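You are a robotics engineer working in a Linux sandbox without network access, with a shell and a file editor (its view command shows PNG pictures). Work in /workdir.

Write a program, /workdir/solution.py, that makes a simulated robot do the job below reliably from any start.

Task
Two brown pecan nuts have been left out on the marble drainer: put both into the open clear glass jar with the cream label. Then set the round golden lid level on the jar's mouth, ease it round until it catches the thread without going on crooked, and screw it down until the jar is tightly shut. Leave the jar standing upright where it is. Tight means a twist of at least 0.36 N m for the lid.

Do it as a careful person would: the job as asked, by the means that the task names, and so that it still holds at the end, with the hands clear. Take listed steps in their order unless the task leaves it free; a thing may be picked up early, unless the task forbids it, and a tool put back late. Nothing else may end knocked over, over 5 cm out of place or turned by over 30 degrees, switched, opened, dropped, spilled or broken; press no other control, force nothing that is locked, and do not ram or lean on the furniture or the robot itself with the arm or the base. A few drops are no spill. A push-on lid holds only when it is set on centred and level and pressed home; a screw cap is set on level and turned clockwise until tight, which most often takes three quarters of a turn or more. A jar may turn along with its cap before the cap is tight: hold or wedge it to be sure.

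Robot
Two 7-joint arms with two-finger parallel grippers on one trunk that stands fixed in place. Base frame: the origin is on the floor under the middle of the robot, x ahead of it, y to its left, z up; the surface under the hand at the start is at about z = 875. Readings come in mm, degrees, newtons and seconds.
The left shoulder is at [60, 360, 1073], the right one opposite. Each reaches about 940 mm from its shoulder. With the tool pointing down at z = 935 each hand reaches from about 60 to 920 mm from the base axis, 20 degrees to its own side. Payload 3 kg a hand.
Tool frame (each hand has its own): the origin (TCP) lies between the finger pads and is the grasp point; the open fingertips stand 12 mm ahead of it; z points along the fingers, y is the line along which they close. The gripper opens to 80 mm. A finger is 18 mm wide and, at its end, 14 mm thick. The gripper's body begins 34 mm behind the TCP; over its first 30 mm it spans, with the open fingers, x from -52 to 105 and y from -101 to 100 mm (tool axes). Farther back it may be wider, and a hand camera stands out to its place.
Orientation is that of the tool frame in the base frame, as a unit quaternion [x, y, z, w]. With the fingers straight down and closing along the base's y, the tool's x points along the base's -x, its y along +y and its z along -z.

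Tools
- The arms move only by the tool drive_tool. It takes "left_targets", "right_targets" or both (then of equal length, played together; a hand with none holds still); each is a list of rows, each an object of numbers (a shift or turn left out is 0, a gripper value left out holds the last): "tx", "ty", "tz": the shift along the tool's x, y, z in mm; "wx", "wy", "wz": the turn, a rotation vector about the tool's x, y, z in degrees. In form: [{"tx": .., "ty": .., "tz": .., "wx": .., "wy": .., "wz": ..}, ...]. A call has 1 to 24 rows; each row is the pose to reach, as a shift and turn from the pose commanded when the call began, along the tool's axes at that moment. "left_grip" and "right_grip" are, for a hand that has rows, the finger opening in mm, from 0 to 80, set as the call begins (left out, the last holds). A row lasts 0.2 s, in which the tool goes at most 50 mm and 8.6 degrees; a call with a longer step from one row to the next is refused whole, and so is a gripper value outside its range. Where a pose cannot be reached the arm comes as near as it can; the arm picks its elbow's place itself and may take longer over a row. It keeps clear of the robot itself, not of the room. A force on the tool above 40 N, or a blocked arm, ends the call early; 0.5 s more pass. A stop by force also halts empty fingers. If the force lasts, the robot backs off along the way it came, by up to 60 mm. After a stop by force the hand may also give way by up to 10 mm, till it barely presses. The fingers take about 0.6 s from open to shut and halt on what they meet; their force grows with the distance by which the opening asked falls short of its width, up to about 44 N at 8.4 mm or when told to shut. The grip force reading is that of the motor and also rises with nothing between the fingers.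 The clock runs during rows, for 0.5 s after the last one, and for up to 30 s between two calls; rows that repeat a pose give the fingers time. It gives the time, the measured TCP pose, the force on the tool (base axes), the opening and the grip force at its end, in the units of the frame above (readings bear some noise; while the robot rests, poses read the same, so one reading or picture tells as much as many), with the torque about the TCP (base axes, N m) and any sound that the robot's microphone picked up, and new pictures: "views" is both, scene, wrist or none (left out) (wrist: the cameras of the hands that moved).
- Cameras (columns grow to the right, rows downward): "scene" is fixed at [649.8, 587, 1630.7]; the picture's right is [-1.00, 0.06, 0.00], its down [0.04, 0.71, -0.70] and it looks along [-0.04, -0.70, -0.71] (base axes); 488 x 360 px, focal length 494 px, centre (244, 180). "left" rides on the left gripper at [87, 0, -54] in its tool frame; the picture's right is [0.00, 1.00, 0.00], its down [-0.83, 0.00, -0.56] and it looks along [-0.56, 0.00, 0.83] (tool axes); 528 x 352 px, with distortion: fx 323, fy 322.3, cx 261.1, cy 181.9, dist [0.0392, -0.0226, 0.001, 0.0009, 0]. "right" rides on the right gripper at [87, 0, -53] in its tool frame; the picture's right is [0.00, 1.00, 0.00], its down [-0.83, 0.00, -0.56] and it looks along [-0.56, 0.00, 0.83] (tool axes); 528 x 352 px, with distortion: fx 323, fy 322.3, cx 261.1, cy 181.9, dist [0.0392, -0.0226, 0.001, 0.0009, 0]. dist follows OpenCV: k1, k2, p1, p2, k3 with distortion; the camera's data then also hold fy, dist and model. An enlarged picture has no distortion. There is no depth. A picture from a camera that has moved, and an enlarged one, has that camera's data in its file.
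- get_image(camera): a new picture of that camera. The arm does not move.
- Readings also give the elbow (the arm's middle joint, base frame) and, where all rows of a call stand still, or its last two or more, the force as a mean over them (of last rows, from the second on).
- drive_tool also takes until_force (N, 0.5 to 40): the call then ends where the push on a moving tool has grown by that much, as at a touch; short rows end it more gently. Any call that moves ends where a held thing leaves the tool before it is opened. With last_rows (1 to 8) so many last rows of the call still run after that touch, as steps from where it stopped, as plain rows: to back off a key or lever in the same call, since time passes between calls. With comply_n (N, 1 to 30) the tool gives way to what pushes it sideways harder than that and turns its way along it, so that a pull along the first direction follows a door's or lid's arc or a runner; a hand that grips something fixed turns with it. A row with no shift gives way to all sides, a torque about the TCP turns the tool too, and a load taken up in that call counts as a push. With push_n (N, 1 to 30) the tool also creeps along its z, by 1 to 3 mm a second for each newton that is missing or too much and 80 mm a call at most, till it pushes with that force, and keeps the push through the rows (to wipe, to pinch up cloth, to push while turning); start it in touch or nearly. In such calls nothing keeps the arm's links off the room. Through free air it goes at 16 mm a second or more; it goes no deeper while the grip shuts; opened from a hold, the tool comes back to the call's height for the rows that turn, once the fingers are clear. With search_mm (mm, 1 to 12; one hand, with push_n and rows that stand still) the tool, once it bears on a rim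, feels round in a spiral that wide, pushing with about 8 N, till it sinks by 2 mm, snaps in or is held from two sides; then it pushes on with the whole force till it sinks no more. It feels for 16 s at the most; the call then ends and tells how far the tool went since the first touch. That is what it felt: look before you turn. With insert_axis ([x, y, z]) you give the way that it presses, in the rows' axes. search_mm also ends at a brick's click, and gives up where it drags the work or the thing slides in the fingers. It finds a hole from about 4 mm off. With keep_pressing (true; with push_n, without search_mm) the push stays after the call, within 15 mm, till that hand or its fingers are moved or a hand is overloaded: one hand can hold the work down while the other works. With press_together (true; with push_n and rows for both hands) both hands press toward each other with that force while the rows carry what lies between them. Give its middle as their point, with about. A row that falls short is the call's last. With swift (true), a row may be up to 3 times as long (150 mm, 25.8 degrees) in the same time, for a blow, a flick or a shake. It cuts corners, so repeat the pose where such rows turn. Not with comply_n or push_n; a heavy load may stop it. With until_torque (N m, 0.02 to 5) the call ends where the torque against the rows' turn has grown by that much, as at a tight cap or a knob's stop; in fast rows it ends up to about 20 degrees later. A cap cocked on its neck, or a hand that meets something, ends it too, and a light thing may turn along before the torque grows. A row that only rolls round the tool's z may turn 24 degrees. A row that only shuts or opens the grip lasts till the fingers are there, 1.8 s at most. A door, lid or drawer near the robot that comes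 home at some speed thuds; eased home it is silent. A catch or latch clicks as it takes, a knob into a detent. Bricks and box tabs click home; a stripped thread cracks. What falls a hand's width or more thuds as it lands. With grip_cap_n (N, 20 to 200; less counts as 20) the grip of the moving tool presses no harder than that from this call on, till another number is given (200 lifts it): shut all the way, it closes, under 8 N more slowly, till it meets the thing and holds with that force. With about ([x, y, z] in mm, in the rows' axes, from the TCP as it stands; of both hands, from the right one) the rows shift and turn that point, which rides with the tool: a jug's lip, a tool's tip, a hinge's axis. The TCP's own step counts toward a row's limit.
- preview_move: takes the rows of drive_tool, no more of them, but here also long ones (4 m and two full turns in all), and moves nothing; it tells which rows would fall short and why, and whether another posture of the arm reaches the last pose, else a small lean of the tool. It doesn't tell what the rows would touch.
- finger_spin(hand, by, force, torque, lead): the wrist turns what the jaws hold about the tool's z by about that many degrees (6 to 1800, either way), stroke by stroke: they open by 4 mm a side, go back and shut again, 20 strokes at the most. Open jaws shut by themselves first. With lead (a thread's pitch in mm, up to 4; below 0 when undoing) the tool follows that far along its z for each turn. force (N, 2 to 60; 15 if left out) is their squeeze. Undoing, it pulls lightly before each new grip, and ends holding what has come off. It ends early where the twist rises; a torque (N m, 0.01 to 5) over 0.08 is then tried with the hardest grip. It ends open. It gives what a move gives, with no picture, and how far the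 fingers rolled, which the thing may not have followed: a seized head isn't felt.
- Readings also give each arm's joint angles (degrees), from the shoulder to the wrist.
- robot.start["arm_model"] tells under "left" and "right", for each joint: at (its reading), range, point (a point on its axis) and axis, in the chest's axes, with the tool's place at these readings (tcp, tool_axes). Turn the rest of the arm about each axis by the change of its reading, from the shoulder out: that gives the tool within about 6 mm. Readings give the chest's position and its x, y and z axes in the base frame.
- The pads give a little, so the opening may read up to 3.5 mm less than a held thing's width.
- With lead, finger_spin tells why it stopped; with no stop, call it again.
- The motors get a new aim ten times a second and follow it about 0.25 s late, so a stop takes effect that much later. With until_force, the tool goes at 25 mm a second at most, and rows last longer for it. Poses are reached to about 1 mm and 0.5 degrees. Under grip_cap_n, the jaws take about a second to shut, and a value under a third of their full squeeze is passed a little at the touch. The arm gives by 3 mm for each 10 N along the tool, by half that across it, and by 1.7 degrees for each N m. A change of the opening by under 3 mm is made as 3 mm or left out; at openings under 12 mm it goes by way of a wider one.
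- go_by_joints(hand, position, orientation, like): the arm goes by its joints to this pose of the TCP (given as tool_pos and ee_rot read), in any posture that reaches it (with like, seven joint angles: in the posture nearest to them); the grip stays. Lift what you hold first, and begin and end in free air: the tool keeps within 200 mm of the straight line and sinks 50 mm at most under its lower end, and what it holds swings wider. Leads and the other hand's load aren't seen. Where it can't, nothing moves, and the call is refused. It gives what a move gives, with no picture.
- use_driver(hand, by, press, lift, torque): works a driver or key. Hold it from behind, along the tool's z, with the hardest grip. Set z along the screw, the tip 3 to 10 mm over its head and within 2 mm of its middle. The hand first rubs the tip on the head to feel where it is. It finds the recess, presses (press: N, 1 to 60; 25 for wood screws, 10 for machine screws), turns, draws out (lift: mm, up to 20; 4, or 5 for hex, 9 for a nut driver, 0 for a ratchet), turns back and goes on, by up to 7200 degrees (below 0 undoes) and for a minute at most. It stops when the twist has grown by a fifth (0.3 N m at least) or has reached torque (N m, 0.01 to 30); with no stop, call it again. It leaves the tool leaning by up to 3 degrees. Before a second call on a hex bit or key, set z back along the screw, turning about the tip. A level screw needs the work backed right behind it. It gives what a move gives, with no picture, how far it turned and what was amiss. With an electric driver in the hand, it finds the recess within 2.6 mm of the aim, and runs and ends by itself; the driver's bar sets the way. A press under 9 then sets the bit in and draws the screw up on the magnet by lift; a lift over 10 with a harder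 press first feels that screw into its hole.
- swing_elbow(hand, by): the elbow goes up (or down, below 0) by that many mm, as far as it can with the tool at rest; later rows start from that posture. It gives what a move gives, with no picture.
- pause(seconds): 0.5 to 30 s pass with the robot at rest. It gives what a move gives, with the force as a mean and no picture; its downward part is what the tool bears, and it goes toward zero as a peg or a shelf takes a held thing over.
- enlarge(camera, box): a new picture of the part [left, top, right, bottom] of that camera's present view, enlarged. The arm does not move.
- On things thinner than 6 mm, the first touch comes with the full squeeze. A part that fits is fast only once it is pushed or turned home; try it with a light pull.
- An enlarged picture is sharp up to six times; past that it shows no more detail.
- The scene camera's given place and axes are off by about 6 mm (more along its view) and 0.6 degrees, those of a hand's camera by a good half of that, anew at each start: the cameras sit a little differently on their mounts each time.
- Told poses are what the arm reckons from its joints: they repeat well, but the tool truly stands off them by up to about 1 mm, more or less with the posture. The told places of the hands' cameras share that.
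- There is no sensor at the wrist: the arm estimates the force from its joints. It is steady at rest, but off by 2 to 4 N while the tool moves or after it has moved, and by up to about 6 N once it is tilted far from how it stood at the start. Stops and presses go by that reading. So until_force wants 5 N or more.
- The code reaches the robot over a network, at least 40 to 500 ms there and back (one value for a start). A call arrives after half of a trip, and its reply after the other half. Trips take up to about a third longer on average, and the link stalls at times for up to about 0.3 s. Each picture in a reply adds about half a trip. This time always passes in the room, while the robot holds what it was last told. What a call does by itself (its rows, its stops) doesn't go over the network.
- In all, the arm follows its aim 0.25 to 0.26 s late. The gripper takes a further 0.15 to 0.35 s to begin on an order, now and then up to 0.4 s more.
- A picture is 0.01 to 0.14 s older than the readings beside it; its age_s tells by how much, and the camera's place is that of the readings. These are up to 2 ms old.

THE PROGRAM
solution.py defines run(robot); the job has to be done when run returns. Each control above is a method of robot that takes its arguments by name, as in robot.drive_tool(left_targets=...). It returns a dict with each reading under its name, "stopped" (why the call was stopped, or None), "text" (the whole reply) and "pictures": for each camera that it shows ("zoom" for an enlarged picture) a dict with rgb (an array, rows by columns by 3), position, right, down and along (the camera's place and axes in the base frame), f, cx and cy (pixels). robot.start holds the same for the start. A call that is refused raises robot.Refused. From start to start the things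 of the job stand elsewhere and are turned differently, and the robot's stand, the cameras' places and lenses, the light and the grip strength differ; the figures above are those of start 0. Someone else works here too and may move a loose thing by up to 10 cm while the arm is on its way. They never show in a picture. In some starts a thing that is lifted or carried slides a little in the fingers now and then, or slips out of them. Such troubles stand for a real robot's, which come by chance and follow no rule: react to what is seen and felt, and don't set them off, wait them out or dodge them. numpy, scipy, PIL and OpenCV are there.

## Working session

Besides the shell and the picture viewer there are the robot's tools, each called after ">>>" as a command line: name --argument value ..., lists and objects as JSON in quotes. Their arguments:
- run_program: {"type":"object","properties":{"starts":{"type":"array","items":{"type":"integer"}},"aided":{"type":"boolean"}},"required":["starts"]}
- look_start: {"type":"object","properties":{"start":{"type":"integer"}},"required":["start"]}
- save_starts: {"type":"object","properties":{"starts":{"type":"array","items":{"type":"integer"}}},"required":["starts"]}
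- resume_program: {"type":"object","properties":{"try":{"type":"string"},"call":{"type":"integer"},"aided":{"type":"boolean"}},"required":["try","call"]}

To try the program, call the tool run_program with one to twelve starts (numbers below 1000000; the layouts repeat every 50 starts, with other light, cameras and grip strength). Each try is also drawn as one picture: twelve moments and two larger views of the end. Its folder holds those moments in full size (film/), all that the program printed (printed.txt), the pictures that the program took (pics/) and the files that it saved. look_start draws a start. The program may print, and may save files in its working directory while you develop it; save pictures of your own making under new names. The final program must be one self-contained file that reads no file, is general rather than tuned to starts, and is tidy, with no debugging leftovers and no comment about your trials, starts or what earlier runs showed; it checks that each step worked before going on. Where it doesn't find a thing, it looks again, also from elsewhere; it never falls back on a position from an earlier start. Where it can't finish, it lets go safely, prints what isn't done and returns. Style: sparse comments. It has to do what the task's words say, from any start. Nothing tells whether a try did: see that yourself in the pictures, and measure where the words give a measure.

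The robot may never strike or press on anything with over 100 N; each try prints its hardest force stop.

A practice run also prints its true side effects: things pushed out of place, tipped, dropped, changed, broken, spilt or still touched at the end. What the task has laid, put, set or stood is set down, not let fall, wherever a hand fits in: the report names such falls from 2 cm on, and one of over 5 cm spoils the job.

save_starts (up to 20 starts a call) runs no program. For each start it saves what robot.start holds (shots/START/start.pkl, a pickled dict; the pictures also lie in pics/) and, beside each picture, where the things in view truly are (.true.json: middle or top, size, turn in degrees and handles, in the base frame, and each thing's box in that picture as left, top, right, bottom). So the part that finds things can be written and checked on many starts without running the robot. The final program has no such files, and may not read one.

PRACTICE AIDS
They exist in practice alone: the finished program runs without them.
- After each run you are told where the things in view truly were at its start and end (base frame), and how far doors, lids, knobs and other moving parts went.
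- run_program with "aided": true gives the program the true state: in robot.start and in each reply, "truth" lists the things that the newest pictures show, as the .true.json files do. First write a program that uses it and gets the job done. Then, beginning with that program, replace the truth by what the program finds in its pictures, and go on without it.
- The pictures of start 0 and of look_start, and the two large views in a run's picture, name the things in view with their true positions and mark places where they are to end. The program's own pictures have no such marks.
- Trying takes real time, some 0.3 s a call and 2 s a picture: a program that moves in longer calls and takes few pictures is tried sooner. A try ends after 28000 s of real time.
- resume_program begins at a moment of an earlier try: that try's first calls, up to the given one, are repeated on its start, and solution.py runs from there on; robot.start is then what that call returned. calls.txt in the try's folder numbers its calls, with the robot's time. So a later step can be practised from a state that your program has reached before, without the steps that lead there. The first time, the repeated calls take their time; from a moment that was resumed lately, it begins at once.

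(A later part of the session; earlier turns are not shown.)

>>> run_program --starts '[100,101,102,103,104,105,106,107]' --aided true

```text
start 100: the program ran to its end; ended at 316 s after 163 calls; force stops 0; side effects: none; picture: runs/034_start100/film.png
truly, at the start (base frame, mm): pecan nut middle [615.0, -36.0, 887.0], turned 151.0 degrees; biscuit jar middle [565.0, 59.0, 929.0], turned 92.0 degrees; pecan nut middle [752.0, 144.0, 887.0], turned -4.0 degrees; spare wall tap middle [839.0, 56.0, 1162.0], turned to 0.0 degrees (shut 0.0, open 120.0); front right pan grate middle [515.0, 539.0, 886.0], turned -90.0 degrees; front right burner cap middle [515.0, 539.0, 887.0], turned -90.0 degrees; dish sponge middle [848.0, 185.0, 913.0]; lid middle [700.0, -20.0, 882.0], turned -90.0 degrees
truly, at the end (base frame, mm): pecan nut middle [569.0, 64.0, 890.0], turned 148.0 degrees; biscuit jar middle [565.0, 59.0, 929.0], turned 93.0 degrees; pecan nut middle [559.0, 39.0, 894.0], turned -45.0 degrees; lid middle [559.0, 59.0, 986.0], turned -90.0 degrees; front right burner knob middle [370.0, 497.0, 878.0], turned to 0.0 degrees (shut 0.0, open 160.0); back right burner knob middle [370.0, 582.0, 878.0], turned to 0.0 degrees (shut 0.0, open 160.0); front right pan grate middle [515.0, 539.0, 886.0], turned -90.0 degrees; front right burner cap middle [515.0, 539.0, 887.0], turned -90.0 degrees; oven knob middle [370.0, 665.0, 878.0], turned to 0.0 degrees (shut 0.0, open 170.0)
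truly, parts that move: spare wall tap turns from 0 (shut) to 120 (open) degrees: 0 at the start, 0 to 0 on the way, 0 at the end; front right burner knob turns from 0 (shut) to 160 (open) degrees: 0 at the start, 0 to 0 on the way, 0 at the end; back right burner knob turns from 0 (shut) to 160 (open) degrees: 0 at the start, 0 to 0 on the way, 0 at the end; oven knob turns from 0 (shut) to 170 (open) degrees: 0 at the start, 0 to 0 on the way, 0 at the end; oven lamp switch turns from 0 (shut) to 30 (open) degrees: -0 at the start, -0 to -0 on the way, -0 at the end
Spoil hook [-8, 0, 0]
While screwing the lid tight: the jar with its lid is no longer where it was.
While screwing the lid tight: the jar with its lid is no longer where it was.
While screwing the lid tight: the jar with its lid is no longer where it was.
While screwing the lid tight: the jar with its lid is no longer where it was.
While screwing the lid tight: the jar with its lid is no longer where it was.
While screwing the lid tight: the jar with its lid is no longer where it was.
Not done: screwing the lid tight, seeing that the jar stands upright.
seat tries 1 cpu 10.1 wall 598

start 101: the program ran to its end; ended at 321 s after 155 calls; force stops 0; side effects: none; picture: runs/034_start101/film.png
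truly, at the start (base frame, mm): pecan nut middle [685.0, -153.0, 887.0], turned 162.0 degrees; biscuit jar middle [480.0, -100.0, 930.0], turned 84.0 degrees; pecan nut middle [701.0, 97.0, 887.0], turned -50.0 degrees; sink tap middle [744.0, -512.0, 1176.0], turned to 0.0 degrees (shut 0.0, open 120.0); lid middle [650.0, -20.0, 882.0], turned -90.0 degrees
truly, at the end (base frame, mm): pecan nut middle [489.0, -78.0, 890.0], turned 132.0 degrees; biscuit jar middle [486.0, -95.0, 929.0], turned 91.0 degrees; pecan nut middle [476.0, -102.0, 890.0], turned -49.0 degrees; lid middle [486.0, -95.0, 979.0], turned -1.0 degrees; spare wall tap middle [789.0, 56.0, 1162.0], turned to 0.0 degrees (shut 0.0, open 120.0); blue sink cloth middle [805.0, -66.0, 877.0], its own corners [[766.0, 69.0, 876.0], [746.0, -190.0, 876.0], [750.0, -191.0, 878.0], [776.0, 65.0, 881.0]], 51% lying open
truly, parts that move: sink tap turns from 0 (shut) to 120 (open) degrees: 0 at the start, 0 to 0 on the way, 0 at the end; front right burner knob turns from 0 (shut) to 160 (open) degrees: 0 at the start, 0 to 0 on the way, 0 at the end; back right burner knob turns from 0 (shut) to 160 (open) degrees: 0 at the start, 0 to 0 on the way, 0 at the end; oven knob turns from 0 (shut) to 170 (open) degrees: 0 at the start, 0 to 0 on the way, 0 at the end; back left burner knob turns from 0 (shut) to 160 (open) degrees: 0 at the start, 0 to 0 on the way, 0 at the end; spare wall tap turns from 0 (shut) to 120 (open) degrees: 0 at the start, 0 to 0 on the way, 0 at the end
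Spoil hook [0, -6, 0]
While setting the lid on: the lid did not sink onto the jar's neck.
Both nuts are in the jar and its lid is tight.
   stroke twist 1.08 turned 281 [488.4 -95.8 984.1] lid(486,-95,979 y-3 t0) bis(486,-95,929 y89 t0)
seat tries 2 cpu 9.9 wall 774

start 102: the program ran to its end; ended at 370 s after 184 calls; force stops 0; side effects: none; picture: runs/034_start102/film.png
truly, at the start (base frame, mm): pecan nut middle [691.0, -112.0, 887.0], turned 153.0 degrees; biscuit jar middle [479.0, 115.0, 930.0], turned -138.0 degrees; pecan nut middle [629.0, 162.0, 887.0], turned -61.0 degrees; spare wall tap middle [789.0, 56.0, 1162.0], turned to 0.0 degrees (shut 0.0, open 120.0); sink tap middle [744.0, -512.0, 1176.0], turned to 0.0 degrees (shut 0.0, open 120.0); lid middle [650.0, -20.0, 882.0], turned -90.0 degrees
truly, at the end (base frame, mm): pecan nut middle [504.0, 130.0, 890.0], turned 117.0 degrees; biscuit jar middle [486.0, 118.0, 929.0], turned -136.0 degrees; pecan nut middle [483.0, 113.0, 890.0], turned -63.0 degrees; lid middle [486.0, 118.0, 979.0], turned -18.0 degrees; spare wall tap middle [789.0, 56.0, 1162.0], turned to 0.0 degrees (shut 0.0, open 120.0); dish sponge middle [798.0, 185.0, 913.0]; sponge caddy middle [805.0, 175.0, 896.0], turned -86.0 degrees
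truly, parts that move: spare wall tap turns from 0 (shut) to 120 (open) degrees: 0 at the start, 0 to 0 on the way, 0 at the end; sink tap turns from 0 (shut) to 120 (open) degrees: 0 at the start, 0 to 0 on the way, 0 at the end; oven lamp switch turns from 0 (shut) to 30 (open) degrees: -0 at the start, -0 to -0 on the way, -0 at the end
Spoil hook [0, -6, 0]
While setting the lid on: the lid did not sink onto the jar's neck.
Both nuts are in the jar and its lid is tight.
   stroke twist 0.75 turned 293 [488.6 118.9 985.4] lid(487,118,979 y-19 t0) bis(487,118,929 y-138 t0)
seat tries 2 cpu 9.9 wall 989

start 103: the program ran to its end; ended at 356 s after 163 calls; force stops 0; side effects: none; picture: runs/034_start103/film.png
truly, at the start (base frame, mm): pecan nut middle [644.0, -267.0, 887.0], turned 139.0 degrees; biscuit jar middle [499.0, -34.0, 929.0], turned 113.0 degrees; pecan nut middle [522.0, 152.0, 887.0], turned -105.0 degrees; sink tap middle [744.0, -562.0, 1176.0], turned to 0.0 degrees (shut 0.0, open 120.0); dish sponge middle [798.0, 135.0, 913.0]; sponge caddy middle [805.0, 125.0, 896.0], turned -86.0 degrees; back right pan grate middle [685.0, 489.0, 886.0], turned -90.0 degrees; back right burner cap middle [685.0, 489.0, 887.0], turned -90.0 degrees; dish soap bottle middle [854.0, 21.0, 967.0], turned -80.0 degrees; front right pan grate middle [465.0, 489.0, 886.0], turned -90.0 degrees
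truly, at the end (base frame, mm): pecan nut middle [486.0, -34.0, 890.0], turned 73.0 degrees; biscuit jar middle [506.0, -34.0, 929.0], turned 105.0 degrees; pecan nut middle [514.0, -35.0, 890.0], turned -110.0 degrees; lid middle [506.0, -34.0, 979.0], turned -1.0 degrees; spare wall tap middle [789.0, 6.0, 1162.0], turned to 0.0 degrees (shut 0.0, open 120.0); blue sink cloth middle [805.0, -116.0, 877.0], its own corners [[766.0, 19.0, 876.0], [746.0, -240.0, 876.0], [750.0, -241.0, 878.0], [776.0, 15.0, 881.0]], 51% lying open; dish sponge middle [798.0, 135.0, 913.0]; sponge caddy middle [805.0, 125.0, 896.0], turned -86.0 degrees; dish soap bottle middle [854.0, 21.0, 967.0], turned -80.0 degrees
truly, parts that move: sink tap turns from 0 (shut) to 120 (open) degrees: 0 at the start, 0 to 0 on the way, 0 at the end; front right burner knob turns from 0 (shut) to 160 (open) degrees: 0 at the start, 0 to 0 on the way, 0 at the end; back right burner knob turns from 0 (shut) to 160 (open) degrees: 0 at the start, 0 to 0 on the way, 0 at the end; oven knob turns from 0 (shut) to 170 (open) degrees: 0 at the start, 0 to 0 on the way, 0 at the end; glass stove lid turns from 0 (shut) to 93 (open) degrees: -0 at the start, -0 to -0 on the way, -0 at the end; spare wall tap turns from 0 (shut) to 120 (open) degrees: 0 at the start, 0 to 0 on the way, 0 at the end
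Spoil hook [0, 6, 0]
While setting the lid on: the lid did not sink onto the jar's neck.
Both nuts are in the jar and its lid is tight.
   stroke twist 0.68 turned 275 [506.6 -33.  985.2] lid(506,-33,979 y-3 t1) bis(506,-34,929 y103 t1)
seat tries 2 cpu 10.0 wall 871

start 104: the program ran to its end; ended at 262 s after 138 calls; force stops 0; side effects: none; picture: runs/034_start104/film.png
truly, at the start (base frame, mm): pecan nut middle [621.0, -247.0, 887.0], turned 57.0 degrees; biscuit jar middle [530.0, 44.0, 930.0], turned -119.0 degrees; pecan nut middle [773.0, 71.0, 887.0], turned 56.0 degrees; dish sponge middle [848.0, 185.0, 913.0]; sponge caddy middle [855.0, 175.0, 896.0], turned -86.0 degrees; dish soap bottle middle [904.0, 71.0, 967.0], turned -80.0 degrees; lid middle [700.0, -20.0, 882.0], turned -90.0 degrees
truly, at the end (base frame, mm): pecan nut middle [517.0, 59.0, 890.0], turned 45.0 degrees; biscuit jar middle [532.0, 43.0, 929.0], turned -119.0 degrees; pecan nut middle [539.0, 45.0, 890.0], turned 50.0 degrees; lid middle [532.0, 43.0, 979.0], turned 9.0 degrees; front right burner knob middle [370.0, 497.0, 878.0], turned to 0.0 degrees (shut 0.0, open 160.0); back right burner knob middle [370.0, 582.0, 878.0], turned to 0.0 degrees (shut 0.0, open 160.0); front right pan grate middle [515.0, 539.0, 886.0], turned -90.0 degrees; front right burner cap middle [515.0, 539.0, 887.0], turned -90.0 degrees; oven knob middle [370.0, 665.0, 878.0], turned to 0.0 degrees (shut 0.0, open 170.0); spare wall tap middle [839.0, 56.0, 1162.0], turned to 0.0 degrees (shut 0.0, open 120.0); dish sponge middle [848.0, 185.0, 913.0]
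truly, parts that move: front right burner knob turns from 0 (shut) to 160 (open) degrees: 0 at the start, 0 to 0 on the way, 0 at the end; back right burner knob turns from 0 (shut) to 160 (open) degrees: 0 at the start, 0 to 0 on the way, 0 at the end; oven knob turns from 0 (shut) to 170 (open) degrees: 0 at the start, 0 to 0 on the way, 0 at the end; back left burner knob turns from 0 (shut) to 160 (open) degrees: 0 at the start, 0 to 0 on the way, 0 at the end; oven lamp switch turns from 0 (shut) to 30 (open) degrees: -0 at the start, -0 to -0 on the way, -0 at the end; spare wall tap turns from 0 (shut) to 120 (open) degrees: 0 at the start, 0 to 0 on the way, 0 at the end
Spoil hook [8, 0, 0]
Both nuts are in the jar and its lid is tight.
   stroke twist 0.63 turned 262 [532.6  43.3 985.2] lid(532,43,979 y9 t0) bis(532,43,929 y-120 t0)
seat tries 1 cpu 9.8 wall 694

start 105: the program ran to its end; ended at 331 s after 167 calls; force stops 0; side effects: none; picture: runs/034_start105/film.png
truly, at the start (base frame, mm): pecan nut middle [585.0, -258.0, 887.0], turned 177.0 degrees; biscuit jar middle [545.0, -76.0, 929.0], turned 46.0 degrees; pecan nut middle [685.0, 156.0, 887.0], turned -135.0 degrees; spare wall tap middle [789.0, 6.0, 1162.0], turned to 0.0 degrees (shut 0.0, open 120.0); dish sponge middle [798.0, 135.0, 913.0]; sponge caddy middle [805.0, 125.0, 896.0], turned -86.0 degrees; dish soap bottle middle [854.0, 21.0, 967.0], turned -80.0 degrees; lid middle [650.0, -70.0, 882.0], turned -90.0 degrees
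truly, at the end (base frame, mm): pecan nut middle [558.0, -72.0, 890.0], turned 144.0 degrees; biscuit jar middle [544.0, -78.0, 929.0], turned 44.0 degrees; pecan nut middle [546.0, -97.0, 890.0], turned 164.0 degrees; lid middle [544.0, -78.0, 979.0], turned -2.0 degrees; spare wall tap middle [789.0, 6.0, 1162.0], turned to 0.0 degrees (shut 0.0, open 120.0); blue sink cloth middle [805.0, -117.0, 877.0], its own corners [[766.0, 18.0, 876.0], [746.0, -240.0, 876.0], [750.0, -241.0, 878.0], [776.0, 15.0, 881.0]], 51% lying open; dish soap bottle middle [854.0, 21.0, 967.0], turned -80.0 degrees; dish sponge middle [798.0, 135.0, 913.0]; sponge caddy middle [805.0, 125.0, 896.0], turned -86.0 degrees
truly, parts that move: spare wall tap turns from 0 (shut) to 120 (open) degrees: 0 at the start, 0 to 0 on the way, 0 at the end; front right burner knob turns from 0 (shut) to 160 (open) degrees: 0 at the start, 0 to 0 on the way, 0 at the end; back right burner knob turns from 0 (shut) to 160 (open) degrees: 0 at the start, 0 to 0 on the way, 0 at the end; glass stove lid turns from 0 (shut) to 93 (open) degrees: -0 at the start, -0 to -0 on the way, -0 at the end; oven lamp switch turns from 0 (shut) to 30 (open) degrees: -0 at the start, -0 to -0 on the way, -0 at the end
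Spoil hook [-8, 0, 0]
While setting the lid on: the lid did not sink onto the jar's neck.
Both nuts are in the jar and its lid is tight.
   stroke twist 0.72 turned 276 [544.4 -77.6 985. ] lid(543,-77,979 y-5 t0) bis(543,-77,929 y42 t0)
seat tries 2 cpu 11.2 wall 805

start 106: the program ran to its end; ended at 418 s after 194 calls; force stops 0; side effects: none; picture: runs/034_start106/film.png
truly, at the start (base frame, mm): pecan nut middle [703.0, -124.0, 887.0], turned -6.0 degrees; biscuit jar middle [503.0, -86.0, 929.0], turned 135.0 degrees; pecan nut middle [722.0, 63.0, 887.0], turned 13.0 degrees; spare wall tap middle [789.0, 56.0, 1162.0], turned to 0.0 degrees (shut 0.0, open 120.0); dish sponge middle [798.0, 185.0, 913.0]; sponge caddy middle [805.0, 175.0, 896.0], turned -86.0 degrees; dish soap bottle middle [854.0, 71.0, 967.0], turned -80.0 degrees; lid middle [650.0, -20.0, 882.0], turned -90.0 degrees
truly, at the end (base frame, mm): pecan nut middle [504.0, -86.0, 890.0], turned -23.0 degrees; biscuit jar middle [507.0, -81.0, 929.0], turned 116.0 degrees; pecan nut middle [514.0, -61.0, 890.0], turned -11.0 degrees; lid middle [507.0, -81.0, 979.0], turned -2.0 degrees; spare wall tap middle [789.0, 56.0, 1162.0], turned to 0.0 degrees (shut 0.0, open 120.0); blue sink cloth middle [805.0, -67.0, 877.0], its own corners [[766.0, 68.0, 876.0], [746.0, -190.0, 876.0], [750.0, -191.0, 878.0], [776.0, 65.0, 881.0]], 51% lying open
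truly, parts that move: spare wall tap turns from 0 (shut) to 120 (open) degrees: 0 at the start, 0 to 0 on the way, 0 at the end; front right burner knob turns from 0 (shut) to 160 (open) degrees: 0 at the start, 0 to 0 on the way, 0 at the end; back right burner knob turns from 0 (shut) to 160 (open) degrees: 0 at the start, 0 to 0 on the way, 0 at the end; oven lamp switch turns from 0 (shut) to 30 (open) degrees: -0 at the start, -0 to -0 on the way, -0 at the end
Spoil count
Spoil hook [0, 6, 0]
While setting the lid on: the lid did not sink onto the jar's neck.
Both nuts are in the jar and its lid is tight.
   stroke twist 0.70 turned 267 [506.3 -81.4 986.1] lid(506,-81,979 y-3 t0) bis(506,-81,929 y115 t0)
seat tries 2 cpu 12.8 wall 1043

start 107: the program ran to its end; ended at 380 s after 195 calls; force stops 0; side effects: none; picture: runs/034_start107/film.png
truly, at the start (base frame, mm): pecan nut middle [606.0, -190.0, 887.0], turned 82.0 degrees; biscuit jar middle [462.0, 26.0, 929.0], turned 72.0 degrees; pecan nut middle [587.0, 122.0, 887.0], turned -45.0 degrees; sink tap middle [694.0, -462.0, 1176.0], turned to 0.0 degrees (shut 0.0, open 120.0); dish sponge middle [748.0, 235.0, 913.0]; sponge caddy middle [755.0, 225.0, 896.0], turned -86.0 degrees; lid middle [600.0, 30.0, 882.0], turned -90.0 degrees; dish soap bottle middle [804.0, 121.0, 967.0], turned -80.0 degrees; blue sink cloth middle [755.0, -16.0, 877.0], its own corners [[716.0, 119.0, 876.0], [696.0, -140.0, 876.0], [700.0, -141.0, 878.0], [726.0, 115.0, 881.0]], 51% lying open
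truly, at the end (base frame, mm): pecan nut middle [483.0, 24.0, 890.0], turned 114.0 degrees; biscuit jar middle [464.0, 26.0, 929.0], turned 71.0 degrees; pecan nut middle [452.0, 21.0, 890.0], turned -51.0 degrees; lid middle [464.0, 26.0, 979.0], turned 0.0 degrees; front right burner knob middle [270.0, 547.0, 878.0], turned to 0.0 degrees (shut 0.0, open 160.0); front right pan grate middle [415.0, 589.0, 886.0], turned -90.0 degrees; front right burner cap middle [415.0, 589.0, 887.0], turned -90.0 degrees; back right burner knob middle [270.0, 632.0, 878.0], turned to 0.0 degrees (shut 0.0, open 160.0); spare wall tap middle [739.0, 106.0, 1162.0], turned to 0.0 degrees (shut 0.0, open 120.0); blue sink cloth middle [755.0, -16.0, 877.0], its own corners [[716.0, 119.0, 876.0], [696.0, -140.0, 876.0], [700.0, -141.0, 878.0], [726.0, 115.0, 881.0]], 51% lying open; oven knob middle [270.0, 715.0, 878.0], turned to 0.0 degrees (shut 0.0, open 170.0); dish sponge middle [748.0, 235.0, 913.0]; dish soap bottle middle [804.0, 121.0, 967.0], turned -80.0 degrees
truly, parts that move: sink tap turns from 0 (shut) to 120 (open) degrees: 0 at the start, 0 to 0 on the way, 0 at the end; front right burner knob turns from 0 (shut) to 160 (open) degrees: 0 at the start, 0 to 0 on the way, 0 at the end; back right burner knob turns from 0 (shut) to 160 (open) degrees: 0 at the start, 0 to 0 on the way, 0 at the end; spare wall tap turns from 0 (shut) to 120 (open) degrees: 0 at the start, 0 to 0 on the way, 0 at the end; oven knob turns from 0 (shut) to 170 (open) degrees: 0 at the start, 0 to 0 on the way, 0 at the end
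Spoil count
Spoil hook [-8, 0, 0]
While setting the lid on: the lid did not sink onto the jar's neck.
Both nuts are in the jar and its lid is tight.
   stroke twist 0.83 turned 282 [464.3  25.4 985.6] lid(464,25,979 y-3 t0) bis(464,25,929 y69 t0)
seat tries 2 cpu 14.7 wall 994
```

```bash
cd /workdir; sed -n '/Spoil hook/,$p' runs/034_start100/log.txt | cut -c1-220 | head -70; echo; grep -h -A6 "Spoil hook" runs/034_start10[1-7]/log.txt | cut -c1-200 | grep -E "Spoil|hook_on"
```

```text
Spoil hook [-8, 0, 0]
   follow hook True [-0.6 -0.3  0.1] [-1.8  2.   2. ] lid(548,59,1004 y-90 t13) bis(565,59,929 y92 t0)
   follow hook True [-0.6 -0.3  0. ] [-1.9  2.   2. ] lid(548,59,1004 y-90 t13) bis(565,59,929 y92 t0)
   follow hook True [ 0.7  0.7 -0.2] [-1.3  1.1  1.5] lid(547,60,1004 y-89 t12) bis(565,59,929 y92 t0)
   follow hook True [ 0.3 -0.6  0.6] [-0.1  1.   0.1] lid(547,58,991 y-90 t13) bis(565,59,929 y92 t0)
   follow hook True [ 0.1  0.3 -0.2] [0.4 0.5 0.3] lid(557,60,991 y-90 t13) bis(565,59,929 y92 t0)
   follow hook True [-0.3 -0.5 -2.7] [-0.2  0.8 -3.9] lid(559,59,989 y-90 t5) bis(565,59,929 y92 t0)
   #79 t=142.1 drive_tool ['stopped in row 3 (left hand): the force on the tool changed by as much as was asked; the commanded pose now li']
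   follow hook False [ -1.2  -0.4 -12.1] [-0.7 -0.1 -1.4] lid(559,59,986 y-90 t17) bis(565,59,929 y93 t0)
   hook_on True [558.6  58.6 992.5] lean 0 lid(559,59,986 y-90 t17) bis(565,59,929 y93 t0)
   #82 fit in check_lid cap[ 7.2  0.2 -1.3](0.56) moved [2.  0.1 2.6] tilt [0.1 0. ]
   change_posture right [ 476.  -20. 1170.] [  52.  -15.    2.  144. -117.   64.  -44.]
   #86 fit in check_lid cap[10.4 -0.5 -4.4](0.88) moved [ 3.2 -0.7 -0.5] tilt [ 0.  -0.1]
   #88 fit in check_lid cap[ 4.6 -0.6 -2.4](0.46) moved [-5.8 -0.1  1.5] tilt [ 0.1 -0.1]
While screwing the lid tight: the jar with its lid is no longer where it was.
   change_posture right [ 330. -440. 1200.] [-18. -51.   1. 143.   1.  88. -18.]
#95 t=173.6 look l [ 452.    0. 1229.] y0 l0 w80 q3 18: cap[ 4.3  2.4 -4.6](0.78)
   change_posture right [ 473.  -18. 1170.] [  52.  -15.    2.  144. -116.   65.  -44.]
   #99 fit in check_lid cap[ 6.8  0.1 -2.9](0.68) moved [ 2.4 -2.3  1.1] tilt [-0.1 -0.5]
   #102 fit in check_lid cap[ 4.3 -0.5 -2.4](0.44) moved [-2.4 -0.6  1.6] tilt [-0.1 -0.4]
While screwing the lid tight: the jar with its lid is no longer where it was.
   change_posture right [ 329. -440. 1200.] [-18. -51.   1. 143.   1.  88. -18.]
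#109 t=203.0 look l [ 449.   -0. 1229.] y0 l0 w80 q3 18: cap[ 4.1  2.4 -4.6](0.79)
   change_posture right [ 473.  -18. 1170.] [  52.  -15.    2.  144. -116.   64.  -44.]
   #113 fit in check_lid cap[ 9.9 -0.3 -4. ](0.76) moved [ 5.9 -2.6 -0. ] tilt [-0.  -0.3]
   #116 fit in check_lid cap[ 4.5 -0.6 -2.3](0.47) moved [-5.4 -0.3  1.7] tilt [-0.  -0.4]
While screwing the lid tight: the jar with its lid is no longer where it was.
   change_posture right [ 330. -440. 1200.] [-18. -51.   1. 143.   1.  88. -17.]
#123 t=232.4 look l [ 452.    1. 1231.] y0 l0 w80 q3 18: cap[ 3.9  2.9 -4.7](0.81)
   change_posture right [ 473.  -19. 1170.] [  51.  -16.    2.  144. -117.   64.  -44.]
   #127 fit in check_lid cap[ 6.  -0.1 -3.1](0.57) moved [ 2.1 -3.   0.9] tilt [-0.1 -0.4]
   #132 fit in check_lid cap[ 4.1 -0.8 -2.3](0.44) moved [-1.9 -0.7  1.7] tilt [-0.1 -0.3]
While screwing the lid tight: the jar with its lid is no longer where it was.
   change_posture right [ 330. -440. 1200.] [-18. -51.   1. 143.   1.  88. -17.]
#139 t=265.4 look l [ 450.   -0. 1230.] y0 l0 w80 q3 18: cap[ 4.2  2.3 -4.6](0.75)
   change_posture right [ 473.  -18. 1170.] [  52.  -15.    2.  144. -116.   64.  -44.]
   #143 fit in check_lid cap[ 9.8  0.1 -3.9](0.72) moved [ 5.6 -2.3  0.1] tilt [-0.1 -0.4]
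   #146 fit in check_lid cap[ 4.8 -0.7 -2.6](0.43) moved [-5.  -0.8  1.5] tilt [-0.  -0.4]
While screwing the lid tight: the jar with its lid is no longer where it was.
   change_posture right [ 330. -440. 1200.] [-18. -51.   1. 143.   1.  88. -18.]
#153 t=294.7 look l [ 450.   -0. 1230.] y0 l0 w80 q3 20: cap[ 4.2  2.3 -4.5](0.81)
   change_posture right [ 473.  -18. 1170.] [  51.  -15.    3.  144. -116.   64.  -44.]
   #157 fit in check_lid cap[ 5.6 -0.5 -3.1](0.62) moved [ 1.4 -2.8  0.9] tilt [-0.1 -0.5]
   #160 fit in check_lid cap[ 3.8 -0.5 -2.1](0.47) moved [-1.8  0.   1.9] tilt [-0.  -0.3]
While screwing the lid tight: the jar with its lid is no longer where it was.
Not done: screwing the lid tight, seeing that the jar stands upright.

Spoil hook [0, -6, 0]
Spoil hook [0, -6, 0]
Spoil hook [0, 6, 0]
Spoil hook [8, 0, 0]
Spoil hook [-8, 0, 0]
Spoil hook [0, 6, 0]
Spoil hook [-8, 0, 0]
```

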